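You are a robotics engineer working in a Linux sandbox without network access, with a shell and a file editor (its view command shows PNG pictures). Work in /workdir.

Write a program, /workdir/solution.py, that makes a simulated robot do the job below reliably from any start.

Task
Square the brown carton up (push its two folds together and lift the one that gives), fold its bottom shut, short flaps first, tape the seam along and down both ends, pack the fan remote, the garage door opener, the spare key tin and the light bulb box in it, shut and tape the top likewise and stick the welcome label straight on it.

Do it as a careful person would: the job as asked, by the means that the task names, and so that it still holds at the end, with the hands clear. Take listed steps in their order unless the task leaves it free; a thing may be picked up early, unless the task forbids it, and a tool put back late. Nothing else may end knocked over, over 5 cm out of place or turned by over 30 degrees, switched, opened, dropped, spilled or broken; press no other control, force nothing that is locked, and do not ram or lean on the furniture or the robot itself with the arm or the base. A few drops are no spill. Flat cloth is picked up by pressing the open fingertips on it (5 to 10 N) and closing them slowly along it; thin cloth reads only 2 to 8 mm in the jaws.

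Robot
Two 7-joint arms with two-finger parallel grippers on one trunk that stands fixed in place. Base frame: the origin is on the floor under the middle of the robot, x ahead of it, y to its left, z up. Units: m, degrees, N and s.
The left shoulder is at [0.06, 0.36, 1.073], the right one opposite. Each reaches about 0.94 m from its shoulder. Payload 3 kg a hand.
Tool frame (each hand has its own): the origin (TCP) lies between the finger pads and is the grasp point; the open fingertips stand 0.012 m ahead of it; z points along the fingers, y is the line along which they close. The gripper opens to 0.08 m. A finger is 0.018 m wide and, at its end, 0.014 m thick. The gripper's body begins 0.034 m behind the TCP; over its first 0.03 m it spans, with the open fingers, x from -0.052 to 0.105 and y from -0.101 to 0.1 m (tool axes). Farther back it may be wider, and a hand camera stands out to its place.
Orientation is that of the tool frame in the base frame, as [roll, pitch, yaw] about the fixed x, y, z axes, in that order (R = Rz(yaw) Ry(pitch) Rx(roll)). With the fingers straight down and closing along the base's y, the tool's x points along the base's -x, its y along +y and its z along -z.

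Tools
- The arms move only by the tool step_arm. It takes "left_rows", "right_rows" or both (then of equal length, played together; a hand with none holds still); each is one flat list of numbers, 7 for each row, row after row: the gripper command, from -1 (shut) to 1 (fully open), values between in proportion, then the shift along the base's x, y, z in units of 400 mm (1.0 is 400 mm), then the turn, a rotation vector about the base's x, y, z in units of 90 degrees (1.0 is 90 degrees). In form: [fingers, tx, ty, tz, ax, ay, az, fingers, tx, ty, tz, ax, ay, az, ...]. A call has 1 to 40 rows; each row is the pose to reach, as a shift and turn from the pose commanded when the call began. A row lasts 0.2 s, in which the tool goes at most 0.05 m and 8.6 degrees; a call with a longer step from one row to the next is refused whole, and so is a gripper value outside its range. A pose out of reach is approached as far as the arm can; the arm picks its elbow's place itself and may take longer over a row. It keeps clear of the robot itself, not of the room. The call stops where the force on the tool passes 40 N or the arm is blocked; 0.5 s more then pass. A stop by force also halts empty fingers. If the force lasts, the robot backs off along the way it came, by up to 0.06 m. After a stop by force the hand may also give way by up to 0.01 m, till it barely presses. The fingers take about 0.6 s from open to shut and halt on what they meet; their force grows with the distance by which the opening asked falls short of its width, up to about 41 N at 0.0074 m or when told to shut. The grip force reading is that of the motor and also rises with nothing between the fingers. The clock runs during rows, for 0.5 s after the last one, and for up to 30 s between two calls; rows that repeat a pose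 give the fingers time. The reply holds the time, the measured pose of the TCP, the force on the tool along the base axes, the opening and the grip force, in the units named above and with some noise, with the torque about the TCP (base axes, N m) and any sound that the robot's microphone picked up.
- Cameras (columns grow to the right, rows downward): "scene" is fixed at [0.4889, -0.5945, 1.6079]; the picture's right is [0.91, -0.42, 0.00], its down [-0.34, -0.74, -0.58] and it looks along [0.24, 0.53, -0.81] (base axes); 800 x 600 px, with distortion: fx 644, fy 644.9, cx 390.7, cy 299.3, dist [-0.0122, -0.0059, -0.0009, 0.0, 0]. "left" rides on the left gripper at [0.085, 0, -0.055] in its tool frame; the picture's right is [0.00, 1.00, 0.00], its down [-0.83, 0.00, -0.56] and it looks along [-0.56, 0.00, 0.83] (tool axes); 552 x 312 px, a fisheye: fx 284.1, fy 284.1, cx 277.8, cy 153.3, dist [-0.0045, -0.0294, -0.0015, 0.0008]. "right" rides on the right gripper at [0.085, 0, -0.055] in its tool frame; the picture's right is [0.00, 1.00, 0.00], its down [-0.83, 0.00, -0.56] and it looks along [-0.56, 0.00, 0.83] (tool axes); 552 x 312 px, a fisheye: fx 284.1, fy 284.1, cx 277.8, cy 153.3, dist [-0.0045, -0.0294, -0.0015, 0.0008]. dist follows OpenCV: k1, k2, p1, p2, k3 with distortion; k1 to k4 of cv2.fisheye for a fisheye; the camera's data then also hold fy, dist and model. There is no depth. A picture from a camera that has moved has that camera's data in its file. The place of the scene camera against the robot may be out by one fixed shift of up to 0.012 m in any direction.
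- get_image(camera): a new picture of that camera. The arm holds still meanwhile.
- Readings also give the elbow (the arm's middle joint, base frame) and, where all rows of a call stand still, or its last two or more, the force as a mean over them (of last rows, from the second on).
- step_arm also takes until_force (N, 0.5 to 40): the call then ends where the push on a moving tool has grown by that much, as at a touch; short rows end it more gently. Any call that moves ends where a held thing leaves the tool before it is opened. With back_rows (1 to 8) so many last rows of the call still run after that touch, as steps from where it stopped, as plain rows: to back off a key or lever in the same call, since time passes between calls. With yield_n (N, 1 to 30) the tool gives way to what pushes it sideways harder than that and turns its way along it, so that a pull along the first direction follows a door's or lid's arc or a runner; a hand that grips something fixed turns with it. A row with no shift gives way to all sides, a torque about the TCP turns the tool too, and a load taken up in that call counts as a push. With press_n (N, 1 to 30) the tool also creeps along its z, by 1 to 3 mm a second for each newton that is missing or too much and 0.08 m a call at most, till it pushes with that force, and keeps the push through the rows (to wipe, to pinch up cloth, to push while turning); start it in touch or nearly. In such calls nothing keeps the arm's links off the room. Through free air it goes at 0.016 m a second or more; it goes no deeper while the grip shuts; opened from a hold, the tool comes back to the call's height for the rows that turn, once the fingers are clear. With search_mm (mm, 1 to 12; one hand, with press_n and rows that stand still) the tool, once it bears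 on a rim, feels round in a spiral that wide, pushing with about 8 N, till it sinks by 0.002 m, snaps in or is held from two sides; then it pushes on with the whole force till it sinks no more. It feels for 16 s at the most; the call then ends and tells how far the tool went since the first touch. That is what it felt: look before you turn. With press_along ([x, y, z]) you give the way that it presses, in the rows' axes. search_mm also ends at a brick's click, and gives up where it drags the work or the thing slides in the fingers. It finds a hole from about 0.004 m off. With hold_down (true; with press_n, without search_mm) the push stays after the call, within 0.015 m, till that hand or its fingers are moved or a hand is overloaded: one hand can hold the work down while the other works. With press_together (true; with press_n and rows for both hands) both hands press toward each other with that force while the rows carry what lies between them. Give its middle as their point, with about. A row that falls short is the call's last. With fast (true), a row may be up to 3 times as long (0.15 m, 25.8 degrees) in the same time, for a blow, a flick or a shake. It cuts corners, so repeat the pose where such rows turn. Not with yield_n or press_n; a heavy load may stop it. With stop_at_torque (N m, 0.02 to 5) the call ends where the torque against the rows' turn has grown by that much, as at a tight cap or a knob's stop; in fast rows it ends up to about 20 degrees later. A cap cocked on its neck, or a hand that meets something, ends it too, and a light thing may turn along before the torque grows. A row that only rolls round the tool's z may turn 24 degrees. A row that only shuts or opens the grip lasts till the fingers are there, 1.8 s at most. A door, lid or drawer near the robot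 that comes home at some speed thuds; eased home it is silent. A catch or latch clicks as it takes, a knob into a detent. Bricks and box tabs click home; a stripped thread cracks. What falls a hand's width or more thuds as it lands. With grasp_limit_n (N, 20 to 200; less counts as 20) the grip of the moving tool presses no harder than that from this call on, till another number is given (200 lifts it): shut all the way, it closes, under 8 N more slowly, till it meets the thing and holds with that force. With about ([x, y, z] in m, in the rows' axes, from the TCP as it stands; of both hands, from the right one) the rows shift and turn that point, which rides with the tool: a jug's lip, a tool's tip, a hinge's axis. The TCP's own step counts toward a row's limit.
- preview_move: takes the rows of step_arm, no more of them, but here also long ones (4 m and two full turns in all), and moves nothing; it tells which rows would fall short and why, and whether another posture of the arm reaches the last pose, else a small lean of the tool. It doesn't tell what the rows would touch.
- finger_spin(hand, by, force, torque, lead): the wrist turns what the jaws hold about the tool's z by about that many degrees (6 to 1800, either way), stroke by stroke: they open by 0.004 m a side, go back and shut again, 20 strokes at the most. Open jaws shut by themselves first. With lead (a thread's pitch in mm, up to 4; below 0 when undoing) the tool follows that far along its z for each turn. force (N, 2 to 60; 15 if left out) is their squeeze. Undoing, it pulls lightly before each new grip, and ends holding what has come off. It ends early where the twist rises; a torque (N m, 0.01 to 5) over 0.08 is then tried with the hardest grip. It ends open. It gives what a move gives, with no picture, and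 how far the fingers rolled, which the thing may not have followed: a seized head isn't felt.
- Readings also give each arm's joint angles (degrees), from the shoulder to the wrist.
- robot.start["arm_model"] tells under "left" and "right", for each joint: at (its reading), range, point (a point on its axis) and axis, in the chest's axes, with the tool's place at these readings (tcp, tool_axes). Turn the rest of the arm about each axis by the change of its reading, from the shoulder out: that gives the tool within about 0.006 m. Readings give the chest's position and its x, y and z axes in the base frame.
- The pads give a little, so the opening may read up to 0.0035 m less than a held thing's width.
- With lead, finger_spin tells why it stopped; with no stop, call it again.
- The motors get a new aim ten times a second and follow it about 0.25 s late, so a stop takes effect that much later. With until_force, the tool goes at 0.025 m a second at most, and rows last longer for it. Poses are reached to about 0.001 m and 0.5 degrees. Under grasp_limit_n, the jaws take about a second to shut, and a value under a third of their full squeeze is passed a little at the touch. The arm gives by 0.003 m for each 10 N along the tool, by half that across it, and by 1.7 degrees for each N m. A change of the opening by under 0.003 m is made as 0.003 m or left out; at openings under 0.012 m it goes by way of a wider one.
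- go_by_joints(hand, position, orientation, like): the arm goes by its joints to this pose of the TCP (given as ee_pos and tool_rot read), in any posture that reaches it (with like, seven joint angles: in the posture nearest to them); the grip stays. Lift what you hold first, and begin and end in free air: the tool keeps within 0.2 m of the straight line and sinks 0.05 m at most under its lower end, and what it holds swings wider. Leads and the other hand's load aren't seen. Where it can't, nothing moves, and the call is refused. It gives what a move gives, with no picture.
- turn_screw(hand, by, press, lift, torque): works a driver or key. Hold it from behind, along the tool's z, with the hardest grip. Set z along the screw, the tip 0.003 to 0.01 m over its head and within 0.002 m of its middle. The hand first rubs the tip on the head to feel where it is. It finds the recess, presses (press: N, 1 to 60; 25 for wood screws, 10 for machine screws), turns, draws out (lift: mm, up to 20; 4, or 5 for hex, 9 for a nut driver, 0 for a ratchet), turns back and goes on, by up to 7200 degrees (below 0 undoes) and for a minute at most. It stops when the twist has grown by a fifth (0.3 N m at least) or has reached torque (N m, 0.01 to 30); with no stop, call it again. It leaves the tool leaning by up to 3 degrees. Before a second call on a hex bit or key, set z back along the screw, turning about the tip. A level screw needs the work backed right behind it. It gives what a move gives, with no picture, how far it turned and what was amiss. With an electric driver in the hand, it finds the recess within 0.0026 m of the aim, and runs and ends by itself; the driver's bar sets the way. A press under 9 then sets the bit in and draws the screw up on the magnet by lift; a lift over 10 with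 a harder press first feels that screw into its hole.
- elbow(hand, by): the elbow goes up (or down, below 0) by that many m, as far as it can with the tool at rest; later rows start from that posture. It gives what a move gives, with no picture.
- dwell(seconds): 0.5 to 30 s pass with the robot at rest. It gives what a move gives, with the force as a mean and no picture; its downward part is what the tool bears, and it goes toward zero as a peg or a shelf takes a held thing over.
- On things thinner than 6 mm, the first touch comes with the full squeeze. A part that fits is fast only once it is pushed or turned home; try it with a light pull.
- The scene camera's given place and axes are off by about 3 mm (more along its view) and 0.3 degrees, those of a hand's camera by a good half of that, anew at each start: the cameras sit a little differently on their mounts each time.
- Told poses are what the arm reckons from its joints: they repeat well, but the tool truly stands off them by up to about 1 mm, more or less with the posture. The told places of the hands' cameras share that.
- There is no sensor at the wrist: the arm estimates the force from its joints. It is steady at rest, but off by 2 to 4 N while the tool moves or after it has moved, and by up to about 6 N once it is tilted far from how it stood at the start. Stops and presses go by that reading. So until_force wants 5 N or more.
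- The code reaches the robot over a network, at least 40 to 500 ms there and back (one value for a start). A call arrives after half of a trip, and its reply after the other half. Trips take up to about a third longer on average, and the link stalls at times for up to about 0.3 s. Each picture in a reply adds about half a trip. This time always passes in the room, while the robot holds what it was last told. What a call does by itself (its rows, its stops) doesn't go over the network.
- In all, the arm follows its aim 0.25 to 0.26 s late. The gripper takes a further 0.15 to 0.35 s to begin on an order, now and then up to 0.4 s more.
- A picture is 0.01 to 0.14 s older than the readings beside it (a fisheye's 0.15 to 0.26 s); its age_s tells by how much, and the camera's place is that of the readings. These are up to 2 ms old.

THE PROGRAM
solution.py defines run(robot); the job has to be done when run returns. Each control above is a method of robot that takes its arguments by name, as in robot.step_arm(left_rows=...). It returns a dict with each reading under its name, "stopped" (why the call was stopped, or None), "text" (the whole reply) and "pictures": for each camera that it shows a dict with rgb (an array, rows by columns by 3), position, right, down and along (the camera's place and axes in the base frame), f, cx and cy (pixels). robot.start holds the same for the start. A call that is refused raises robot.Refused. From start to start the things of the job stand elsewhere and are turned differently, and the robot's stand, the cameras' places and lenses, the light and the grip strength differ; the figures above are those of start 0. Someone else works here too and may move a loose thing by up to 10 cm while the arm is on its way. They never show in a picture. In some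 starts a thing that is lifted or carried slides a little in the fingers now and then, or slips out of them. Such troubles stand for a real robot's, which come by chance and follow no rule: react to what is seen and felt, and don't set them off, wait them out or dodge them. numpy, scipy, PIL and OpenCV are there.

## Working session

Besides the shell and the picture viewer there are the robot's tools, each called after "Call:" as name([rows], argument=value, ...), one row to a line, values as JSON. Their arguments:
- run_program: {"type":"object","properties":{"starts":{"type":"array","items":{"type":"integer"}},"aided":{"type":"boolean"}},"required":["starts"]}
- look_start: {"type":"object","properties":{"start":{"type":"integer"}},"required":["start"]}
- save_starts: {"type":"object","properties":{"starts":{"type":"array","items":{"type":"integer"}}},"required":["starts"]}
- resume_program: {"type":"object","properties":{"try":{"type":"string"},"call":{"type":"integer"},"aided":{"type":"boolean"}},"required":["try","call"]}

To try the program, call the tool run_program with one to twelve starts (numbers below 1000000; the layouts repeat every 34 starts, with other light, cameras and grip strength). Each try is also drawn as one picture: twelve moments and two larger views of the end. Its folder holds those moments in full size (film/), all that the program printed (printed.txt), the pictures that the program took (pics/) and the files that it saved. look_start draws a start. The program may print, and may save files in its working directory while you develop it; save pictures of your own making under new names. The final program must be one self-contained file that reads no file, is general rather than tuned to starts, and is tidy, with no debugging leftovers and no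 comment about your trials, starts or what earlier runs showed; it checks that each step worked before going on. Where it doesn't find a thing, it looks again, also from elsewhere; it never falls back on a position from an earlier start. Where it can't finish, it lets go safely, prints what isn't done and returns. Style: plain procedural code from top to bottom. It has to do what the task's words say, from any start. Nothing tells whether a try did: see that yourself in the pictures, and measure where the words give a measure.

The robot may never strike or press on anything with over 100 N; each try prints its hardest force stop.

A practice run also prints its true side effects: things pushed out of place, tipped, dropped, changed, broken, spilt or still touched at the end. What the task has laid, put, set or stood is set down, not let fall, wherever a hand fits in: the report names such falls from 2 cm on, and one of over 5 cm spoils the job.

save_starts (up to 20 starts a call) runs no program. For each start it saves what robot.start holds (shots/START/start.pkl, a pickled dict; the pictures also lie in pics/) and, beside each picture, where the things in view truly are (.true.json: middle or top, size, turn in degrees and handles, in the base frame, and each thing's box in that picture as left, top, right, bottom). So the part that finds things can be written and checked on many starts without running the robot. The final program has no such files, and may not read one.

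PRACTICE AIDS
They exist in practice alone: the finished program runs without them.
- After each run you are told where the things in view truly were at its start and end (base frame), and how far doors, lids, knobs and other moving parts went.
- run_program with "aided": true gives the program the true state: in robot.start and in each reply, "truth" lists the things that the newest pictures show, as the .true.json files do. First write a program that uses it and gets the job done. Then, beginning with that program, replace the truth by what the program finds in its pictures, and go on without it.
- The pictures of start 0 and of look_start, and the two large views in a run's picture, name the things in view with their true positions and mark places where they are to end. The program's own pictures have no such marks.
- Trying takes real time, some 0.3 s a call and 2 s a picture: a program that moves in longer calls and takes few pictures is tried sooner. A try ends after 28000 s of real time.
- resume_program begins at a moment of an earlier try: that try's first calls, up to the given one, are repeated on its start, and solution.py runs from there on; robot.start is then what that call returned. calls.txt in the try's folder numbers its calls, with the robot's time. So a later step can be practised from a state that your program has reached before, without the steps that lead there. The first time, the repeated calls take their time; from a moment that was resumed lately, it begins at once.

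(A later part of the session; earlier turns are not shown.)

Call:
run_program(starts=[200,201,202,203,204,205,206,207,208,209], aided=true)

```text
start 200: the program ran to its end; ended at 1143 s after 490 calls; force stops 0; side effects: none; picture: runs/114_start200/film.png
truly, at the start (base frame, m): brown carton middle [0.557, -0.129, 0.742], turned -68.0 degrees; fan remote middle [0.654, 0.229, 0.75], turned 163.0 degrees; brown carton inside top [0.515, -0.145, 0.823], turned -68.0 degrees; garage door opener middle [0.499, 0.043, 0.75], turned -162.0 degrees; spare key tin middle [0.624, 0.118, 0.752], turned -24.0 degrees; light bulb box middle [0.539, 0.139, 0.759], turned -91.0 degrees; welcome label middle [0.781, 0.088, 0.815], turned -91.0 degrees; brown carton left bottom flap middle [0.464, -0.133, 0.748], turned to 0.0 degrees (shut 90.0, open 0.0); brown carton front bottom flap middle [0.472, -0.162, 0.742], turned to 0.0 degrees (shut 90.0, open 0.0); brown carton left wall middle [0.546, -0.101, 0.748], turned to 2.0 degrees (shut 90.0, open 0.0); brown carton back bottom flap middle [0.53, -0.311, 0.751], turned to 0.0 degrees (shut 90.0, open 0.0); brown carton back wall middle [0.615, -0.277, 0.751], turned to 178.0 degrees (shut 90.0, open 0.0); brown carton right bottom flap middle [0.545, -0.337, 0.745], turned to -0.0 degrees (shut 90.0, open 0.0); brown carton left top flap middle [0.627, -0.069, 0.748], turned to 0.0 degrees (shut 90.0, open 0.0); brown carton front top flap middle [0.642, -0.095, 0.742], turned to 0.0 degrees (shut 90.0, open 0.0); brown carton back top flap middle [0.7, -0.244, 0.751], turned to 0.0 degrees (shut 90.0, open 0.0)
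truly, at the end (base frame, m): brown carton middle [0.602, -0.155, 0.792], turned 9.0 degrees; welcome label middle [0.609, -0.196, 0.845], turned -81.0 degrees; brown carton back top flap middle [0.62, -0.277, 0.843], turned to 90.3 degrees (shut 90.0, open 0.0); red tape gun middle [0.638, -0.453, 0.769], turned 17.0 degrees; brown carton back wall middle [0.626, -0.317, 0.792], turned to 89.6 degrees (shut 90.0, open 0.0); brown carton left top flap middle [0.544, -0.248, 0.839], turned to 90.4 degrees (shut 90.0, open 0.0); brown carton right top flap middle [0.685, -0.225, 0.839], turned to 90.3 degrees (shut 90.0, open 0.0); brown carton front top flap middle [0.609, -0.196, 0.843], turned to 90.3 degrees (shut 90.0, open 0.0); brown carton left wall middle [0.504, -0.254, 0.792], turned to 90.4 degrees (shut 90.0, open 0.0); brown carton right wall middle [0.725, -0.219, 0.792], turned to 90.4 degrees (shut 90.0, open 0.0); globe bulb middle [0.53, 0.488, 0.772], turned -90.0 degrees; finial nut middle [0.53, 0.532, 0.774], turned -90.0 degrees; carton leaflet middle [0.962, -0.292, 0.873], turned -100.0 degrees; center post middle [0.53, 0.575, 0.791], turned -90.0 degrees
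truly, parts that move: brown carton left bottom flap turns from 90 (shut) to 0 (open) degrees: 0 at the start, 0 to 151.4 on the way, 89.8 at the end; brown carton front bottom flap turns from 90 (shut) to 0 (open) degrees: 0 at the start, -0.3 to 90.4 on the way, 90 at the end; brown carton left wall turns from 90 (shut) to 0 (open) degrees: 2 at the start, 2 to 135 on the way, 90.4 at the end; brown carton back bottom flap turns from 90 (shut) to 0 (open) degrees: 0 at the start, -0.3 to 90.4 on the way, 90 at the end; brown carton back wall turns from 90 (shut) to 0 (open) degrees: 178 at the start, 45 to 178 on the way, 89.6 at the end; brown carton right bottom flap turns from 90 (shut) to 0 (open) degrees: -0 at the start, -0 to 150.6 on the way, 89.8 at the end; brown carton left top flap turns from 90 (shut) to 0 (open) degrees: 0 at the start, 0 to 150.8 on the way, 90.4 at the end; brown carton front top flap turns from 90 (shut) to 0 (open) degrees: 0 at the start, -3.4 to 90.4 on the way, 90.3 at the end
[0.609, -0.196, 0.845], 'size': [0.076, 0.114, 0.0], 'yaw': -81.0, 'tilt': 0, 'foot_top_z': [0.844, 0.845]}
===== 10 putting the tape gun back t1136 call 487
  pic 95 right
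   locate tape gun sure 0.82 [ 0.6394 -0.4526] 17.4 err [1.4 0.4] 0.4 z0.769 tilt 0
The carton is packed, taped and labelled.

start 201: the program ran to its end; ended at 1507 s after 687 calls; force stops 0; side effects: none; picture: runs/114_start201/film.png
truly, at the start (base frame, m): brown carton middle [0.629, -0.203, 0.742], turned -80.0 degrees; fan remote middle [0.57, 0.083, 0.75], turned 3.0 degrees; brown carton inside top [0.585, -0.211, 0.823], turned -80.0 degrees; garage door opener middle [0.567, 0.166, 0.75], turned -149.0 degrees; spare key tin middle [0.692, 0.063, 0.752], turned 21.0 degrees; light bulb box middle [0.694, 0.186, 0.759], turned -44.0 degrees; welcome label middle [0.829, 0.129, 0.815], turned -115.0 degrees; brown carton back bottom flap middle [0.567, -0.377, 0.751], turned to 0.0 degrees (shut 90.0, open 0.0); brown carton front bottom flap middle [0.539, -0.219, 0.742], turned to 0.0 degrees (shut 90.0, open 0.0); brown carton left bottom flap middle [0.537, -0.189, 0.748], turned to 0.0 degrees (shut 90.0, open 0.0); brown carton back wall middle [0.657, -0.36, 0.751], turned to 178.0 degrees (shut 90.0, open 0.0); brown carton right bottom flap middle [0.577, -0.406, 0.745], turned to -0.0 degrees (shut 90.0, open 0.0); brown carton left wall middle [0.623, -0.173, 0.748], turned to 2.0 degrees (shut 90.0, open 0.0); brown carton right wall middle [0.663, -0.39, 0.745], turned to 2.0 degrees (shut 90.0, open 0.0); label feeder middle [0.853, 0.118, 0.777], turned -115.0 degrees; brown carton back top flap middle [0.747, -0.344, 0.751], turned to 0.0 degrees (shut 90.0, open 0.0)
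truly, at the end (base frame, m): brown carton middle [0.601, -0.159, 0.792], turned 9.0 degrees; welcome label middle [0.829, 0.129, 0.815], turned -115.0 degrees; label feeder middle [0.853, 0.118, 0.777], turned -115.0 degrees; brown carton left top flap middle [0.544, -0.251, 0.837], turned to 93.3 degrees (shut 90.0, open 0.0); brown carton back top flap middle [0.621, -0.28, 0.843], turned to 90.4 degrees (shut 90.0, open 0.0)
truly, parts that move: brown carton back bottom flap turns from 90 (shut) to 0 (open) degrees: 0 at the start, 0 to 90.5 on the way, 90 at the end; brown carton front bottom flap turns from 90 (shut) to 0 (open) degrees: 0 at the start, -0.5 to 90.5 on the way, 90.1 at the end; brown carton left bottom flap turns from 90 (shut) to 0 (open) degrees: 0 at the start, 0 to 151.1 on the way, 89.8 at the end; brown carton back wall turns from 90 (shut) to 0 (open) degrees: 178 at the start, 45 to 178 on the way, 90.1 at the end; brown carton right bottom flap turns from 90 (shut) to 0 (open) degrees: -0 at the start, -0 to 151.2 on the way, 89.8 at the end; brown carton left wall turns from 90 (shut) to 0 (open) degrees: 2 at the start, 2 to 135 on the way, 89.9 at the end; brown carton right wall turns from 90 (shut) to 0 (open) degrees: 2 at the start, 2 to 135 on the way, 89.9 at the end; brown carton back top flap turns from 90 (shut) to 0 (open) degrees: 0 at the start, -5.1 to 90.6 on the way, 90.4 at the end
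['label_carton:1700']
 t1503 |l [0.729, 0.174, 1.14] F[0.5, -1.4, -1.8] w0.0503 |r [0.476, -0.466, 1.192] F[-1.2, -1.2, 0.9] w0.08
  q [-38, 14, 54, 122, -5, -4, -99] [-31, -26, 8, 129, 21, 76, -87]
Stopped: the label isn't on the carton. Not done: sticking the label on, putting the tape gun back.

start 202: the program ran to its end; ended at 1383 s after 519 calls; force stops 0; side effects: none; picture: runs/114_start202/film.png
truly, at the start (base frame, m): brown carton middle [0.599, -0.133, 0.742], turned -57.0 degrees; fan remote middle [0.756, 0.22, 0.75], turned -18.0 degrees; brown carton inside top [0.562, -0.157, 0.823], turned -57.0 degrees; garage door opener middle [0.562, 0.21, 0.75], turned -134.0 degrees; spare key tin middle [0.746, 0.092, 0.752], turned 90.0 degrees; light bulb box middle [0.6, 0.119, 0.759], turned -10.0 degrees; welcome label middle [0.834, 0.09, 0.815], turned -87.0 degrees; brown carton back wall middle [0.686, -0.268, 0.751], turned to 178.0 degrees (shut 90.0, open 0.0); brown carton back bottom flap middle [0.609, -0.317, 0.751], turned to 0.0 degrees (shut 90.0, open 0.0); brown carton right wall middle [0.702, -0.293, 0.745], turned to 2.0 degrees (shut 90.0, open 0.0); brown carton right bottom flap middle [0.628, -0.34, 0.745], turned to -0.0 degrees (shut 90.0, open 0.0); brown carton back top flap middle [0.763, -0.219, 0.751], turned to 0.0 degrees (shut 90.0, open 0.0); brown carton front bottom flap middle [0.522, -0.182, 0.742], turned to 0.0 degrees (shut 90.0, open 0.0); brown carton right top flap middle [0.775, -0.246, 0.745], turned to -0.0 degrees (shut 90.0, open 0.0); brown carton left wall middle [0.583, -0.108, 0.748], turned to 2.0 degrees (shut 90.0, open 0.0); brown carton left bottom flap middle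 [0.51, -0.155, 0.748], turned to 0.0 degrees (shut 90.0, open 0.0)
truly, at the end (base frame, m): brown carton middle [0.601, -0.158, 0.792], turned 9.0 degrees; welcome label middle [0.608, -0.2, 0.846], turned -81.0 degrees; red tape gun middle [0.671, -0.493, 0.769], turned 17.0 degrees; brown carton back top flap middle [0.619, -0.279, 0.843], turned to 90.4 degrees (shut 90.0, open 0.0); brown carton back wall middle [0.626, -0.32, 0.792], turned to 89.8 degrees (shut 90.0, open 0.0); brown carton left top flap middle [0.543, -0.25, 0.838], turned to 91.2 degrees (shut 90.0, open 0.0); brown carton right top flap middle [0.684, -0.228, 0.838], turned to 91.2 degrees (shut 90.0, open 0.0); brown carton front top flap middle [0.608, -0.198, 0.843], turned to 90.4 degrees (shut 90.0, open 0.0); brown carton left wall middle [0.503, -0.256, 0.792], turned to 90.2 degrees (shut 90.0, open 0.0); brown carton right wall middle [0.724, -0.222, 0.792], turned to 90.2 degrees (shut 90.0, open 0.0)
truly, parts that move: brown carton back wall turns from 90 (shut) to 0 (open) degrees: 178 at the start, 45.4 to 178 on the way, 89.8 at the end; brown carton back bottom flap turns from 90 (shut) to 0 (open) degrees: 0 at the start, 0 to 90.6 on the way, 90 at the end; brown carton right wall turns from 90 (shut) to 0 (open) degrees: 2 at the start, 2 to 134.6 on the way, 90.2 at the end; brown carton right bottom flap turns from 90 (shut) to 0 (open) degrees: -0 at the start, -0 to 150.7 on the way, 89.7 at the end; brown carton back top flap turns from 90 (shut) to 0 (open) degrees: 0 at the start, -3 to 90.5 on the way, 90.4 at the end; brown carton front bottom flap turns from 90 (shut) to 0 (open) degrees: 0 at the start, -0.2 to 90.6 on the way, 90 at the end; brown carton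 right top flap turns from 90 (shut) to 0 (open) degrees: -0 at the start, -0 to 151.1 on the way, 91.2 at the end; brown carton left wall turns from 90 (shut) to 0 (open) degrees: 2 at the start, 2 to 134.6 on the way, 90.2 at the end
0.608, -0.2, 0.846], 'size': [0.076, 0.114, 0.0], 'yaw': -81.0, 'tilt': 0, 'foot_top_z': [0.844, 0.847]}
===== 10 putting the tape gun back t1374 call 516
  pic 101 right
   locate tape gun sure 0.92 [ 0.6717 -0.4944] 17.4 err [ 0.7 -1.4] 0.4 z0.769 tilt 0
The carton is packed, taped and labelled.

start 203: the program ran to its end; ended at 1264 s after 556 calls; force stops 0; side effects: none; picture: runs/114_start203/film.png
truly, at the start (base frame, m): brown carton middle [0.665, -0.11, 0.742], turned -90.0 degrees; fan remote middle [0.555, 0.118, 0.75], turned 180.0 degrees; brown carton inside top [0.62, -0.11, 0.823], turned -90.0 degrees; garage door opener middle [0.716, 0.246, 0.75], turned -123.0 degrees; spare key tin middle [0.681, 0.069, 0.752], turned -15.0 degrees; light bulb box middle [0.555, 0.234, 0.759], turned -117.0 degrees; welcome label middle [0.805, 0.13, 0.815], turned -90.0 degrees; brown carton back wall middle [0.665, -0.27, 0.751], turned to 178.0 degrees (shut 90.0, open 0.0); brown carton back bottom flap middle [0.574, -0.27, 0.751], turned to 0.0 degrees (shut 90.0, open 0.0); brown carton right wall middle [0.665, -0.3, 0.745], turned to 2.0 degrees (shut 90.0, open 0.0); brown carton right bottom flap middle [0.578, -0.3, 0.745], turned to -0.0 degrees (shut 90.0, open 0.0); brown carton back top flap middle [0.756, -0.27, 0.751], turned to 0.0 degrees (shut 90.0, open 0.0); brown carton right top flap middle [0.753, -0.3, 0.745], turned to -0.0 degrees (shut 90.0, open 0.0); brown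 carton front bottom flap middle [0.574, -0.11, 0.742], turned to 0.0 degrees (shut 90.0, open 0.0); brown carton left wall middle [0.665, -0.08, 0.748], turned to 2.0 degrees (shut 90.0, open 0.0); brown carton left bottom flap middle [0.578, -0.08, 0.748], turned to 0.0 degrees (shut 90.0, open 0.0)
truly, at the end (base frame, m): brown carton middle [0.601, -0.159, 0.792], turned 9.0 degrees; welcome label middle [0.612, -0.199, 0.845], turned -81.0 degrees; brown carton back top flap middle [0.62, -0.28, 0.843], turned to 90.3 degrees (shut 90.0, open 0.0); red tape gun middle [0.692, -0.47, 0.769], turned 10.0 degrees; brown carton back wall middle [0.626, -0.321, 0.792], turned to 90.3 degrees (shut 90.0, open 0.0); brown carton left top flap middle [0.543, -0.25, 0.839], turned to 90.3 degrees (shut 90.0, open 0.0); brown carton right top flap middle [0.684, -0.229, 0.839], turned to 90.0 degrees (shut 90.0, open 0.0); brown carton front top flap middle [0.607, -0.199, 0.843], turned to 90.3 degrees (shut 90.0, open 0.0); brown carton left wall middle [0.503, -0.257, 0.792], turned to 89.7 degrees (shut 90.0, open 0.0); brown carton right wall middle [0.724, -0.223, 0.792], turned to 89.7 degrees (shut 90.0, open 0.0)
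truly, parts that move: brown carton back wall turns from 90 (shut) to 0 (open) degrees: 178 at the start, 45.1 to 178 on the way, 90.3 at the end; brown carton back bottom flap turns from 90 (shut) to 0 (open) degrees: 0 at the start, 0 to 90.3 on the way, 90 at the end; brown carton right wall turns from 90 (shut) to 0 (open) degrees: 2 at the start, 2 to 134.9 on the way, 89.7 at the end; brown carton right bottom flap turns from 90 (shut) to 0 (open) degrees: -0 at the start, -0 to 151.2 on the way, 89.8 at the end; brown carton back top flap turns from 90 (shut) to 0 (open) degrees: 0 at the start, -2.9 to 90.4 on the way, 90.3 at the end; brown carton right top flap turns from 90 (shut) to 0 (open) degrees: -0 at the start, -0 to 150.4 on the way, 90 at the end; brown carton front bottom flap turns from 90 (shut) to 0 (open) degrees: 0 at the start, -0.3 to 90.4 on the way, 90 at the end; brown carton left wall turns from 90 (shut) to 0 (open) degrees: 2 at the start, 2 to 134.9 on the way, 89.7 at the end
612, -0.199, 0.845], 'size': [0.076, 0.114, 0.0], 'yaw': -81.0, 'tilt': 0, 'foot_top_z': [0.844, 0.845]}
===== 10 putting the tape gun back t1257 call 553
  pic 107 right
   locate tape gun sure 0.87 [ 0.6917 -0.4695] 10.9 err [-0.3  0.5] 0.9 z0.769 tilt 0
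The carton is packed, taped and labelled.

start 204: the program ran to its end; ended at 1346 s after 552 calls; force stops 0; side effects: none; picture: runs/114_start204/film.png
truly, at the start (base frame, m): brown carton middle [0.694, -0.146, 0.742], turned -96.0 degrees; fan remote middle [0.654, 0.111, 0.75], turned 140.0 degrees; brown carton inside top [0.65, -0.141, 0.823], turned -96.0 degrees; garage door opener middle [0.556, 0.174, 0.75], turned 100.0 degrees; spare key tin middle [0.659, 0.225, 0.752], turned 6.0 degrees; light bulb box middle [0.753, 0.131, 0.759], turned 95.0 degrees; welcome label middle [0.86, 0.104, 0.815], turned -77.0 degrees; brown carton back bottom flap middle [0.586, -0.295, 0.751], turned to 0.0 degrees (shut 90.0, open 0.0); brown carton front bottom flap middle [0.603, -0.136, 0.742], turned to 0.0 degrees (shut 90.0, open 0.0); brown carton left bottom flap middle [0.61, -0.107, 0.748], turned to 0.0 degrees (shut 90.0, open 0.0); brown carton right bottom flap middle [0.586, -0.325, 0.745], turned to -0.0 degrees (shut 90.0, open 0.0); globe bulb middle [0.63, 0.488, 0.772], turned -90.0 degrees; brown carton back wall middle [0.676, -0.305, 0.751], turned to 178.0 degrees (shut 90.0, open 0.0); brown carton left wall middle [0.697, -0.116, 0.748], turned to 2.0 degrees (shut 90.0, open 0.0); brown carton right wall middle [0.673, -0.335, 0.745], turned to 2.0 degrees (shut 90.0, open 0.0); finial nut middle [0.63, 0.532, 0.774], turned -90.0 degrees
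truly, at the end (base frame, m): brown carton middle [0.602, -0.156, 0.792], turned 8.0 degrees; welcome label middle [0.61, -0.198, 0.845], turned -82.0 degrees; red tape gun middle [0.745, -0.496, 0.769], turned 2.0 degrees; brown carton back top flap middle [0.621, -0.278, 0.843], turned to 90.2 degrees (shut 90.0, open 0.0); brown carton back wall middle [0.627, -0.318, 0.792], turned to 90.6 degrees (shut 90.0, open 0.0); brown carton right top flap middle [0.685, -0.227, 0.839], turned to 90.6 degrees (shut 90.0, open 0.0); brown carton left top flap middle [0.544, -0.247, 0.839], turned to 90.7 degrees (shut 90.0, open 0.0); brown carton right wall middle [0.725, -0.221, 0.792], turned to 89.4 degrees (shut 90.0, open 0.0); brown carton front top flap middle [0.608, -0.197, 0.843], turned to 90.2 degrees (shut 90.0, open 0.0); brown carton left wall middle [0.504, -0.254, 0.792], turned to 89.4 degrees (shut 90.0, open 0.0)
truly, parts that move: brown carton back bottom flap turns from 90 (shut) to 0 (open) degrees: 0 at the start, 0 to 90.3 on the way, 90 at the end; brown carton front bottom flap turns from 90 (shut) to 0 (open) degrees: 0 at the start, 0 to 90.3 on the way, 90 at the end; brown carton left bottom flap turns from 90 (shut) to 0 (open) degrees: 0 at the start, 0 to 151 on the way, 89.8 at the end; brown carton right bottom flap turns from 90 (shut) to 0 (open) degrees: -0 at the start, -0 to 150.6 on the way, 89.8 at the end; brown carton back wall turns from 90 (shut) to 0 (open) degrees: 178 at the start, 45 to 178 on the way, 90.6 at the end; brown carton left wall turns from 90 (shut) to 0 (open) degrees: 2 at the start, 2 to 135 on the way, 89.4 at the end; brown carton right wall turns from 90 (shut) to 0 (open) degrees: 2 at the start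, 2 to 135 on the way, 89.4 at the end; brown carton right top flap turns from 90 (shut) to 0 (open) degrees: -0 at the start, -0.2 to 151.2 on the way, 90.6 at the end
 [0.61, -0.198, 0.845], 'size': [0.076, 0.114, 0.0], 'yaw': -82.0, 'tilt': 0, 'foot_top_z': [0.844, 0.845]}
===== 10 putting the tape gun back t1339 call 549
  pic 110 right
   locate tape gun sure 0.98 [ 0.7455 -0.4947] 2.6 err [0.5 1.3] 0.6 z0.769 tilt 0
The carton is packed, taped and labelled.

start 205: the program ran to its end; ended at 1523 s after 608 calls; force stops 0; side effects: none; picture: runs/114_start205/film.png
truly, at the start (base frame, m): brown carton middle [0.615, -0.16, 0.742], turned -90.0 degrees; fan remote middle [0.487, 0.071, 0.75], turned 138.0 degrees; brown carton inside top [0.57, -0.16, 0.823], turned -90.0 degrees; garage door opener middle [0.532, 0.177, 0.75], turned -49.0 degrees; spare key tin middle [0.65, 0.02, 0.752], turned 2.0 degrees; light bulb box middle [0.65, 0.159, 0.759], turned 104.0 degrees; welcome label middle [0.755, 0.08, 0.815], turned -90.0 degrees; brown carton back wall middle [0.615, -0.32, 0.751], turned to 178.0 degrees (shut 90.0, open 0.0); brown carton left wall middle [0.615, -0.13, 0.748], turned to 2.0 degrees (shut 90.0, open 0.0); brown carton back bottom flap middle [0.524, -0.32, 0.751], turned to 0.0 degrees (shut 90.0, open 0.0); brown carton left bottom flap middle [0.528, -0.13, 0.748], turned to 0.0 degrees (shut 90.0, open 0.0); brown carton front bottom flap middle [0.524, -0.16, 0.742], turned to 0.0 degrees (shut 90.0, open 0.0); brown carton right wall middle [0.615, -0.35, 0.745], turned to 2.0 degrees (shut 90.0, open 0.0); brown carton back top flap middle [0.706, -0.32, 0.751], turned to 0.0 degrees (shut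 90.0, open 0.0); brown carton left top flap middle [0.702, -0.13, 0.748], turned to 0.0 degrees (shut 90.0, open 0.0); brown carton front top flap middle [0.706, -0.16, 0.742], turned to 0.0 degrees (shut 90.0, open 0.0)
truly, at the end (base frame, m): brown carton middle [0.6, -0.154, 0.792], turned 10.0 degrees; welcome label middle [0.607, -0.194, 0.846], turned -81.0 degrees; red tape gun middle [0.64, -0.522, 0.769], turned 11.0 degrees; brown carton back top flap middle [0.62, -0.276, 0.843], turned to 90.2 degrees (shut 90.0, open 0.0); brown carton back wall middle [0.627, -0.316, 0.792], turned to 90.1 degrees (shut 90.0, open 0.0); brown carton left top flap middle [0.543, -0.247, 0.839], turned to 90.6 degrees (shut 90.0, open 0.0); brown carton right top flap middle [0.684, -0.223, 0.839], turned to 90.2 degrees (shut 90.0, open 0.0); brown carton left wall middle [0.503, -0.254, 0.792], turned to 89.9 degrees (shut 90.0, open 0.0); brown carton front top flap middle [0.607, -0.195, 0.843], turned to 90.2 degrees (shut 90.0, open 0.0); globe bulb middle [0.53, 0.438, 0.772], turned -90.0 degrees; brown carton right wall middle [0.724, -0.217, 0.792], turned to 89.9 degrees (shut 90.0, open 0.0); finial nut middle [0.53, 0.482, 0.774], turned -90.0 degrees; center post middle [0.53, 0.525, 0.791], turned -90.0 degrees; small parts holder middle [0.53, 0.525, 0.75], turned -90.0 degrees
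truly, parts that move: brown carton back wall turns from 90 (shut) to 0 (open) degrees: 178 at the start, 45.2 to 178 on the way, 90.1 at the end; brown carton left wall turns from 90 (shut) to 0 (open) degrees: 2 at the start, 2 to 134.8 on the way, 89.9 at the end; brown carton back bottom flap turns from 90 (shut) to 0 (open) degrees: 0 at the start, 0 to 90.4 on the way, 90 at the end; brown carton left bottom flap turns from 90 (shut) to 0 (open) degrees: 0 at the start, 0 to 150.9 on the way, 89.7 at the end; brown carton front bottom flap turns from 90 (shut) to 0 (open) degrees: 0 at the start, -0.2 to 90.4 on the way, 90 at the end; brown carton right wall turns from 90 (shut) to 0 (open) degrees: 2 at the start, 2 to 134.8 on the way, 89.9 at the end; brown carton back top flap turns from 90 (shut) to 0 (open) degrees: 0 at the start, -3.1 to 90.3 on the way, 90.2 at the end; brown carton left top flap turns from 90 (shut) to 0 (open) degrees: 0 at the start, 0 to 151.2 on the way, 90.6 at the end
07, -0.194, 0.846], 'size': [0.076, 0.114, 0.0], 'yaw': -81.0, 'tilt': 0, 'foot_top_z': [0.844, 0.847]}
===== 10 putting the tape gun back t1515 call 605
  pic 123 right
   locate tape gun sure 0.91 [ 0.6413 -0.5226] 10.8 err [ 1.3 -0.6] -0.2 z0.769 tilt 0
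The carton is packed, taped and labelled.

start 206: the program ran to its end; ended at 1332 s after 435 calls; force stops 6, the hardest at 40 N; side effects: none; picture: runs/114_start206/film.png
truly, at the start (base frame, m): brown carton middle [0.665, -0.216, 0.742], turned -78.0 degrees; fan remote middle [0.522, -0.069, 0.75], turned -178.0 degrees; brown carton inside top [0.621, -0.225, 0.823], turned -78.0 degrees; garage door opener middle [0.482, 0.134, 0.75], turned -131.0 degrees; spare key tin middle [0.53, 0.03, 0.752], turned 79.0 degrees; light bulb box middle [0.679, 0.117, 0.759], turned 123.0 degrees; welcome label middle [0.673, -0.016, 0.815], turned -89.0 degrees; brown carton front bottom flap middle [0.575, -0.235, 0.742], turned to 0.0 degrees (shut 90.0, open 0.0); brown carton left bottom flap middle [0.573, -0.204, 0.748], turned to 0.0 degrees (shut 90.0, open 0.0); brown carton back bottom flap middle [0.607, -0.391, 0.751], turned to 0.0 degrees (shut 90.0, open 0.0); brown carton left wall middle [0.659, -0.187, 0.748], turned to 2.0 degrees (shut 90.0, open 0.0); brown carton right bottom flap middle [0.617, -0.42, 0.745], turned to -0.0 degrees (shut 90.0, open 0.0); brown carton back wall middle [0.697, -0.373, 0.751], turned to 178.0 degrees (shut 90.0, open 0.0); brown carton right wall middle [0.703, -0.403, 0.745], turned to 2.0 degrees (shut 90.0, open 0.0); globe bulb middle [0.53, 0.388, 0.772], turned -90.0 degrees; label feeder middle [0.699, -0.016, 0.777], turned -89.0 degrees
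truly, at the end (base frame, m): brown carton middle [0.627, -0.312, 0.871], turned 8.0 degrees; fan remote middle [0.522, -0.069, 0.75], turned -178.0 degrees; brown carton inside top [0.616, -0.231, 0.916], turned 8.0 degrees; garage door opener middle [0.482, 0.134, 0.75], turned -131.0 degrees; spare key tin middle [0.53, 0.03, 0.752], turned 79.0 degrees; light bulb box middle [0.679, 0.117, 0.759], turned 123.0 degrees; welcome label middle [0.67, -0.011, 0.815], turned -92.0 degrees; globe bulb middle [0.53, 0.388, 0.772], turned -90.0 degrees; finial nut middle [0.53, 0.432, 0.774], turned -90.0 degrees; center post middle [0.53, 0.475, 0.791], turned -90.0 degrees; red tape gun middle [0.652, -0.931, 0.767], turned 16.0 degrees; small parts holder middle [0.53, 0.475, 0.75], turned -90.0 degrees; trim ring middle [0.53, 0.518, 0.764], turned -90.0 degrees
truly, parts that move: brown carton front bottom flap turns from 90 (shut) to 0 (open) degrees: 0 at the start, -0.2 to 90.4 on the way, 90.3 at the end; brown carton left bottom flap turns from 90 (shut) to 0 (open) degrees: 0 at the start, 0 to 150.7 on the way, 90.7 at the end; brown carton back bottom flap turns from 90 (shut) to 0 (open) degrees: 0 at the start, -0.1 to 90.3 on the way, 90.3 at the end; brown carton left wall turns from 90 (shut) to 0 (open) degrees: 2 at the start, 2 to 135 on the way, 90.9 at the end; brown carton right bottom flap turns from 90 (shut) to 0 (open) degrees: -0 at the start, -0 to 150.6 on the way, 90.6 at the end; brown carton back wall turns from 90 (shut) to 0 (open) degrees: 178 at the start, 45 to 178 on the way, 89.1 at the end; brown carton right wall turns from 90 (shut) to 0 (open) degrees: 2 at the start, 2 to 135 on the way, 90.9 at the end; brown carton left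 top flap turns from 90 (shut) to 0 (open) degrees: 0 at the start, 0 to 0 on the way, 0 at the end
 106, 28, 42, 74]
Stopped: the tape gun won't lie where it is put. Not done: shutting and taping the bottom, packing the spare key tin, packing the garage door opener, packing the fan remote, packing the light bulb box, shutting and taping the top, sticking the label on, putting the tape gun back.

start 207: the program ran to its end; ended at 1476 s after 626 calls; force stops 0; side effects: none; picture: runs/114_start207/film.png
truly, at the start (base frame, m): brown carton middle [0.57, -0.258, 0.742], turned -71.0 degrees; fan remote middle [0.512, -0.036, 0.75], turned 19.0 degrees; brown carton inside top [0.528, -0.273, 0.823], turned -71.0 degrees; garage door opener middle [0.693, 0.09, 0.75], turned -115.0 degrees; spare key tin middle [0.808, -0.153, 0.752], turned 42.0 degrees; light bulb box middle [0.678, -0.033, 0.759], turned 59.0 degrees; welcome label middle [0.794, -0.008, 0.815], turned -82.0 degrees; brown carton left bottom flap middle [0.478, -0.259, 0.748], turned to 0.0 degrees (shut 90.0, open 0.0); brown carton front bottom flap middle [0.484, -0.288, 0.742], turned to 0.0 degrees (shut 90.0, open 0.0); brown carton left wall middle [0.56, -0.23, 0.748], turned to 2.0 degrees (shut 90.0, open 0.0); brown carton back bottom flap middle [0.536, -0.439, 0.751], turned to 0.0 degrees (shut 90.0, open 0.0); brown carton back wall middle [0.623, -0.409, 0.751], turned to 178.0 degrees (shut 90.0, open 0.0); brown carton left top flap middle [0.643, -0.201, 0.748], turned to 0.0 degrees (shut 90.0, open 0.0); brown carton right bottom flap middle [0.55, -0.467, 0.745], turned to -0.0 degrees (shut 90.0, open 0.0); brown carton front top flap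 middle [0.656, -0.228, 0.742], turned to 0.0 degrees (shut 90.0, open 0.0); globe bulb middle [0.53, 0.338, 0.772], turned -90.0 degrees
truly, at the end (base frame, m): brown carton middle [0.623, -0.316, 0.871], turned 9.0 degrees; fan remote middle [0.512, -0.036, 0.75], turned 19.0 degrees; brown carton inside top [0.61, -0.235, 0.916], turned 9.0 degrees; garage door opener middle [0.693, 0.09, 0.75], turned -115.0 degrees; spare key tin middle [0.808, -0.153, 0.752], turned 42.0 degrees; light bulb box middle [0.678, -0.033, 0.759], turned 59.0 degrees; welcome label middle [0.794, -0.008, 0.815], turned -82.0 degrees; globe bulb middle [0.53, 0.338, 0.772], turned -90.0 degrees; red tape gun middle [0.661, -0.8, 0.769], turned 0.0 degrees; finial nut middle [0.53, 0.382, 0.774], turned -90.0 degrees; center post middle [0.53, 0.425, 0.791], turned -90.0 degrees; small parts holder middle [0.53, 0.425, 0.75], turned -90.0 degrees; trim ring middle [0.53, 0.468, 0.764], turned -90.0 degrees
truly, parts that move: brown carton left bottom flap turns from 90 (shut) to 0 (open) degrees: 0 at the start, 0 to 150.9 on the way, 90.7 at the end; brown carton front bottom flap turns from 90 (shut) to 0 (open) degrees: 0 at the start, -0.3 to 90.8 on the way, 90.3 at the end; brown carton left wall turns from 90 (shut) to 0 (open) degrees: 2 at the start, 2 to 135 on the way, 89.8 at the end; brown carton back bottom flap turns from 90 (shut) to 0 (open) degrees: 0 at the start, -0.3 to 90.7 on the way, 90.3 at the end; brown carton back wall turns from 90 (shut) to 0 (open) degrees: 178 at the start, 45 to 178 on the way, 90.2 at the end; brown carton left top flap turns from 90 (shut) to 0 (open) degrees: 0 at the start, 0 to 0 on the way, 0 at the end; brown carton right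 bottom flap turns from 90 (shut) to 0 (open) degrees: -0 at the start, -0 to 150.5 on the way, 90.7 at the end; brown carton front top flap turns from 90 (shut) to 0 (open) degrees: 0 at the start, -1.5 to 2.1 on the way, -0.8 at the end
 18, 73, -11]
Stopped: the carton's flaps can't be shut and taped. Not done: shutting and taping the bottom, packing the spare key tin, packing the garage door opener, packing the fan remote, packing the light bulb box, shutting and taping the top, sticking the label on, putting the tape gun back.

start 208: the program ran to its end; ended at 1159 s after 508 calls; force stops 1, the hardest at 40 N; side effects: none; picture: runs/114_start208/film.png
truly, at the start (base frame, m): brown carton middle [0.715, -0.11, 0.742], turned -90.0 degrees; fan remote middle [0.769, 0.256, 0.75], turned 16.0 degrees; brown carton inside top [0.67, -0.11, 0.823], turned -90.0 degrees; garage door opener middle [0.605, 0.048, 0.75], turned -121.0 degrees; spare key tin middle [0.759, 0.096, 0.752], turned 8.0 degrees; light bulb box middle [0.73, 0.165, 0.759], turned -3.0 degrees; welcome label middle [0.855, 0.13, 0.815], turned -90.0 degrees; brown carton back bottom flap middle [0.624, -0.27, 0.751], turned to 0.0 degrees (shut 90.0, open 0.0); brown carton back wall middle [0.715, -0.27, 0.751], turned to 178.0 degrees (shut 90.0, open 0.0); globe bulb middle [0.63, 0.488, 0.772], turned -90.0 degrees; brown carton back top flap middle [0.806, -0.27, 0.751], turned to 0.0 degrees (shut 90.0, open 0.0); brown carton front bottom flap middle [0.624, -0.11, 0.742], turned to 0.0 degrees (shut 90.0, open 0.0); red tape gun middle [0.739, -0.471, 0.769], turned 10.0 degrees; brown carton left bottom flap middle [0.628, -0.08, 0.748], turned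 to 0.0 degrees (shut 90.0, open 0.0); finial nut middle [0.63, 0.532, 0.774], turned -90.0 degrees; brown carton left wall middle [0.715, -0.08, 0.748], turned to 2.0 degrees (shut 90.0, open 0.0)
truly, at the end (base frame, m): brown carton middle [0.603, -0.158, 0.792], turned 9.0 degrees; welcome label middle [0.608, -0.2, 0.845], turned -81.0 degrees; red tape gun middle [0.741, -0.47, 0.769], turned 10.0 degrees; brown carton back top flap middle [0.619, -0.28, 0.843], turned to 90.2 degrees (shut 90.0, open 0.0); brown carton back wall middle [0.625, -0.32, 0.792], turned to 89.0 degrees (shut 90.0, open 0.0); brown carton right top flap middle [0.684, -0.228, 0.839], turned to 90.3 degrees (shut 90.0, open 0.0); brown carton left top flap middle [0.544, -0.251, 0.839], turned to 90.0 degrees (shut 90.0, open 0.0); brown carton front top flap middle [0.609, -0.198, 0.843], turned to 90.2 degrees (shut 90.0, open 0.0); brown carton right wall middle [0.724, -0.223, 0.792], turned to 91.0 degrees (shut 90.0, open 0.0); brown carton left wall middle [0.503, -0.256, 0.792], turned to 91.0 degrees (shut 90.0, open 0.0)
truly, parts that move: brown carton back bottom flap turns from 90 (shut) to 0 (open) degrees: 0 at the start, 0 to 90.3 on the way, 90 at the end; brown carton back wall turns from 90 (shut) to 0 (open) degrees: 178 at the start, 45 to 178 on the way, 89 at the end; brown carton back top flap turns from 90 (shut) to 0 (open) degrees: 0 at the start, -2.7 to 90.3 on the way, 90.2 at the end; brown carton front bottom flap turns from 90 (shut) to 0 (open) degrees: 0 at the start, 0 to 90.3 on the way, 90 at the end; brown carton left bottom flap turns from 90 (shut) to 0 (open) degrees: 0 at the start, 0 to 150.6 on the way, 89.8 at the end; brown carton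 left wall turns from 90 (shut) to 0 (open) degrees: 2 at the start, 2 to 135 on the way, 91 at the end; brown carton left top flap turns from 90 (shut) to 0 (open) degrees: 0 at the start, 0 to 150.4 on the way, 90 at the end; brown carton front top flap turns from 90 (shut) to 0 (open) degrees: 0 at the start, -3.1 to 90.3 on the way, 90.2 at the end
0.608, -0.2, 0.845], 'size': [0.076, 0.114, 0.0], 'yaw': -81.0, 'tilt': 0, 'foot_top_z': [0.844, 0.845]}
===== 10 putting the tape gun back t1152 call 505
  pic 102 right
   locate tape gun sure 0.97 [ 0.7388 -0.4692] 10.6 err [-2.2  0.8] 0.6 z0.769 tilt 0
The carton is packed, taped and labelled.

start 209: the program ran to its end; ended at 1255 s after 491 calls; force stops 0; side effects: none; picture: runs/114_start209/film.png
truly, at the start (base frame, m): brown carton middle [0.615, -0.21, 0.742], turned -90.0 degrees; fan remote middle [0.503, -0.007, 0.75], turned 177.0 degrees; brown carton inside top [0.57, -0.21, 0.823], turned -90.0 degrees; garage door opener middle [0.618, 0.149, 0.75], turned -17.0 degrees; spare key tin middle [0.664, -0.041, 0.752], turned -93.0 degrees; light bulb box middle [0.465, 0.107, 0.759], turned 69.0 degrees; welcome label middle [0.755, 0.03, 0.815], turned -90.0 degrees; brown carton back bottom flap middle [0.524, -0.37, 0.751], turned to 0.0 degrees (shut 90.0, open 0.0); brown carton right bottom flap middle [0.528, -0.4, 0.745], turned to -0.0 degrees (shut 90.0, open 0.0); brown carton front bottom flap middle [0.524, -0.21, 0.742], turned to 0.0 degrees (shut 90.0, open 0.0); brown carton back wall middle [0.615, -0.37, 0.751], turned to 178.0 degrees (shut 90.0, open 0.0); brown carton left bottom flap middle [0.528, -0.18, 0.748], turned to 0.0 degrees (shut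 90.0, open 0.0); brown carton right wall middle [0.615, -0.4, 0.745], turned to 2.0 degrees (shut 90.0, open 0.0); brown carton left wall middle [0.615, -0.18, 0.748], turned to 2.0 degrees (shut 90.0, open 0.0); brown carton back top flap middle [0.706, -0.37, 0.751], turned to 0.0 degrees (shut 90.0, open 0.0); brown carton right top flap middle [0.703, -0.4, 0.745], turned to -0.0 degrees (shut 90.0, open 0.0)
truly, at the end (base frame, m): brown carton middle [0.603, -0.158, 0.792], turned 10.0 degrees; welcome label middle [0.61, -0.201, 0.845], turned -80.0 degrees; red tape gun middle [0.64, -0.572, 0.769], turned 11.0 degrees; brown carton back wall middle [0.628, -0.32, 0.792], turned to 89.2 degrees (shut 90.0, open 0.0); brown carton back top flap middle [0.621, -0.28, 0.843], turned to 90.2 degrees (shut 90.0, open 0.0); brown carton left top flap middle [0.546, -0.252, 0.839], turned to 90.2 degrees (shut 90.0, open 0.0); brown carton left wall middle [0.505, -0.258, 0.792], turned to 90.8 degrees (shut 90.0, open 0.0); brown carton right top flap middle [0.686, -0.226, 0.839], turned to 90.9 degrees (shut 90.0, open 0.0); brown carton front top flap middle [0.61, -0.198, 0.843], turned to 90.3 degrees (shut 90.0, open 0.0); brown carton right wall middle [0.726, -0.22, 0.792], turned to 90.8 degrees (shut 90.0, open 0.0)
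truly, parts that move: brown carton back bottom flap turns from 90 (shut) to 0 (open) degrees: 0 at the start, 0 to 90.4 on the way, 90 at the end; brown carton right bottom flap turns from 90 (shut) to 0 (open) degrees: -0 at the start, -0 to 150.7 on the way, 89.7 at the end; brown carton front bottom flap turns from 90 (shut) to 0 (open) degrees: 0 at the start, -0.1 to 90.4 on the way, 90 at the end; brown carton back wall turns from 90 (shut) to 0 (open) degrees: 178 at the start, 45 to 178 on the way, 89.2 at the end; brown carton left bottom flap turns from 90 (shut) to 0 (open) degrees: 0 at the start, 0 to 151.6 on the way, 89.7 at the end; brown carton right wall turns from 90 (shut) to 0 (open) degrees: 2 at the start, 2 to 135 on the way, 90.8 at the end; brown carton left wall turns from 90 (shut) to 0 (open) degrees: 2 at the start, 2 to 135 on the way, 90.8 at the end; brown carton back top flap turns from 90 (shut) to 0 (open) degrees: 0 at the start, -2.7 to 90.4 on the way, 90.2 at the end
.61, -0.201, 0.845], 'size': [0.076, 0.114, 0.0], 'yaw': -80.0, 'tilt': 0, 'foot_top_z': [0.844, 0.845]}
===== 10 putting the tape gun back t1246 call 488
  pic 95 right
   locate tape gun sure 0.85 [ 0.6417 -0.5725] 10.9 err [ 1.7 -0.5] -0.1 z0.769 tilt 0
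The carton is packed, taped and labelled.
```

```bash
cd /workdir/runs; grep -v '^\s*$' 114_start201/printed.txt | sed -n '/===== 9/,$p' | grep -vE 'carton \[|^run|rip' | cut -c1-170 | head -24; echo; echo 207; grep -v '^\s*$' 114_start207/printed.txt | sed -n '/===== 3/,$p' | grep -E 'feel|FAILED|GUN|=====|HEARD|TAPE|STOP|SHORT' | cut -c1-170 | head -34;  echo; echo 208; grep -B3 -A6 'STOP.*40' 114_start208/printed.txt | cut -c1-200
```

```text
===== 9 sticking the label on t1355 call 600
  pic 119 left
  pic 120 right
BOX [ 0.6156 -0.2393] yaw 9.6 skew -0.1  btf=90.4 ftf=90.5 ltf=93.3
  pic 121 left
   locate welcome label sure 0.23 [ 0.6551 -0.3445] 35.7 err [-173.9 -473.5] 60.7
  pic 122 left
   locate welcome label sure 1.16 [0.8291 0.1276] -24.9 err [ 0.1 -1.4] 0.1
  q [-4, 39, 18, 122, -11, -33, -98] [-31, -26, 8, 129, 22, 76, -88]
   SHORT t1371 |l [0.735, 0.171, 0.869] F[0.1, 0.5, -1.1] w0.0296 |r [0.477, -0.466, 1.194] F[0.3, 0.1, -0.2] w0.08
  q [-11, 46, 27, 118, -3, -33, -112] [-31, -26, 8, 129, 22, 76, -88]
Letting go, as a move of the left hand ended early (out of reach).
FAILED Failed('a move of the left hand ended early (out of reach)') ['take_label:1650', 'go:172', 'move:1765', 'move:165', 'need:29']
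 t1371 |l [0.735, 0.171, 0.869] F[0.1, 0.5, -1.1] w0.0296 |r [0.477, -0.466, 1.194] F[0.3, 0.1, -0.2] w0.08
  q [-11, 46, 27, 118, -3, -33, -112] [-31, -26, 8, 129, 22, 76, -88]
  pic 123 left
  pic 124 right
BOX [ 0.6157 -0.2392] yaw 9.6 skew -0.0  btf=90.4 ftf=90.5 ltf=93.3
  pic 125 left
   locate welcome label sure 0.22 [ 0.655  -0.3471] 37.9 err [-174.  -476.1] 62.9
  pic 126 left
   locate welcome label sure 1.17 [0.8297 0.13  ] -24.8 err [0.7 1. ] 0.2
  q [-3, 39, 15, 122, -13, -32, -96] [-31, -26, 8, 129, 22, 76, -88]
   SHORT t1397 |l [0.735, 0.174, 0.868] F[-0.4, -0.5, -1.5] w0.0296 |r [0.476, -0.466, 1.193] F[-1.0, -1.1, 0.4] w0.08

207
===== 3 shutting and taping the bottom t176 call 84
   GUN taken centre [ 1.  -1.5 12. ] handle [ -4.  -1. -16.] ff 20.0 M [0.09, 0.15, -0.01]  bbf=90.3 bw=90.4 fbf=90.3 lbf=90.1 ltf=0 lw=89.6 rbf=90.1 rw=89.6
   GUN poised centre [ 1.   0.5 13. ] handle [ -5.   0. -16.] ff 19.9 M [0.31, -0.23, -0.47]  bbf=90.3 bw=90.4 fbf=90.3 lbf=90.1 ltf=0 lw=89.6 rbf=90.1 rw=89.6
feel -0.0021 t366 |l [0.554, -0.247, 0.938] F[0.0, -0.3, 20.1] w0.028 |r [0.767, -0.212, 1.06] F[4.9, -0.4, -5.4] w0.022
   HEARD t368 heard: rip
   HEARD t376 heard: snap, rip
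feel 0.0007 t376 |l [0.554, -0.247, 0.938] F[0.6, -1.2, 19.1] w0.028 |r [0.737, -0.216, 1.119] F[1.0, -0.6, 3.4] w0.022
   HEARD t378 heard: rip
   HEARD t394 heard: rip, rip, rip, rip
   HEARD t402 heard: rip
   HEARD t408 heard: rip
feel -0.0061 t408 |l [0.574, -0.172, 0.938] F[-5.0, -0.1, 25.1] w0.0396 |r [0.334, -0.282, 0.995] F[-3.5, -1.4, -3.5] w0.023
   HEARD t411 heard: rip
   HEARD t418 heard: snap
   GUN put centre [-1.  -0.5 13. ] handle [ -7.  -0. -15.] ff 20.1 M [0.06, 0.16, -0.03]  bbf=90.5 btf=0.8 bw=90.4 fbf=90.5 lbf=93.7 lw=89.6 rbf=94.3 rw=89.6
   GUN taken centre [ 0.   0.5 13. ] handle [ -4.   0. -16.] ff 19.8 M [0.03, 0.32, -0.08]  bbf=90.5 btf=-0.3 bw=90.4 fbf=90.5 lbf=93.7 ltf=0 lw=89.6 rbf=94.3 rw=89.6
   STOP stopped in row 4 (right hand): the held thing left the tool; the commanded pose is now the measured one
FAILED Failed('the tape gun has slipped out of the fingers') ['tape:1411', 'tape_seam:1369', 'go:172', 'move:1765', 'move:163']
   GUN taken centre [ 0.  -0.5 11. ] handle [ -4.   0. -15.] ff 20.2 M [0.08, 0.21, -0.02] 
   GUN put centre [ 1.  -0.5 14. ] handle [ -4.   0. -15.] ff 20.0 M [0.11, 0.27, 0.05] 
   GUN taken centre [ 2.  -0.5 12. ] handle [ -4.  -0. -16.] ff 20.2 M [-0.03, 0.04, -0.1]  bbf=90.5 btf=1.2 bw=90.3 fbf=90.5 lbf=93.8 ltf=0 lw=89.7 rbf=94.3 rw=89.7
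   GUN poised centre [ 1.   0.5 12. ] handle [ -5.   1. -16.] ff 20.1 M [0.12, -0.25, -0.23]  bbf=90.5 btf=1.2 bw=90.3 fbf=90.5 lbf=93.8 ltf=0 lw=89.7 rbf=94.3 rw=89.7
feel -0.0023 t569 |l [0.553, -0.237, 0.938] F[1.6, -0.3, 19.8] w0.0276 |r [0.767, -0.208, 1.059] F[4.4, -0.4, -4.9] w0.022
   HEARD t570 heard: rip
   HEARD t579 heard: snap, rip
feel 0.0001 t579 |l [0.553, -0.237, 0.938] F[2.3, -0.9, 19.3] w0.0276 |r [0.737, -0.21, 1.119] F[0.9, -0.6, 3.6] w0.022
   HEARD t581 heard: rip
   HEARD t597 heard: rip, rip, rip, rip, rip
   HEARD t612 heard: rip
feel -0.0056 t612 |l [0.575, -0.164, 0.938] F[-2.8, 0.6, 24.5] w0.0396 |r [0.333, -0.269, 0.996] F[-4.3, -2.7, -3.2] w0.0228
   HEARD t614 heard: rip
   HEARD t621 heard: snap
   GUN put centre [ 0.  -0.5 13. ] handle [ -6.  -0. -16.] ff 19.6 M [0.03, 0.27, -0.04]  bbf=90.4 btf=0.5 bw=90.3 fbf=90.4 lbf=92.6 ltf=0 lw=89.7 rbf=92.5 rw=89.7
   GUN taken centre [ 0.   0.5 12. ] handle [ -4.   0. -16.] ff 19.9 M [0.14, 0.35, -0.1]  bbf=90.5 btf=0.1 bw=90.3 fbf=90.4 lbf=92.6 ltf=0 lw=89.7 rbf=92.5 rw=89.7

208
  pic 43 right
  pic 44 left
   locate spare key tin sure 0.98 [0.757  0.0964] -171.7 err [-2.   0.4] 0.3 z0.752 tilt 0
   STOP stopped in row 4 (left hand): the force on the tool passed its limit at 40 N (the readings are from after the stop); the commanded pose is now the mea
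Letting go, as a move of the left hand ended early (stopped in row 4 (left hand): the force on the tool passed its limit at 40 N (the readings are from after the stop); the commanded pose is now the m
FAILED Failed('a move of the left hand ended early (stopped in row 4 (left hand): the force on the tool passed its limit at 40 N (the readings are from after the stop); the commanded pose is now the m
 t490 |l [0.749, 0.089, 0.755] F[-0.4, -0.2, -0.3] w0.0 |r [0.419, -0.56, 1.12] F[1.1, -0.2, 0.8] w0.08
  q [15, 55, 7, 89, -36, 21, -130] [-39, -26, 9, 138, 5, 68, -33]
  pic 45 left
  pic 46 right
```

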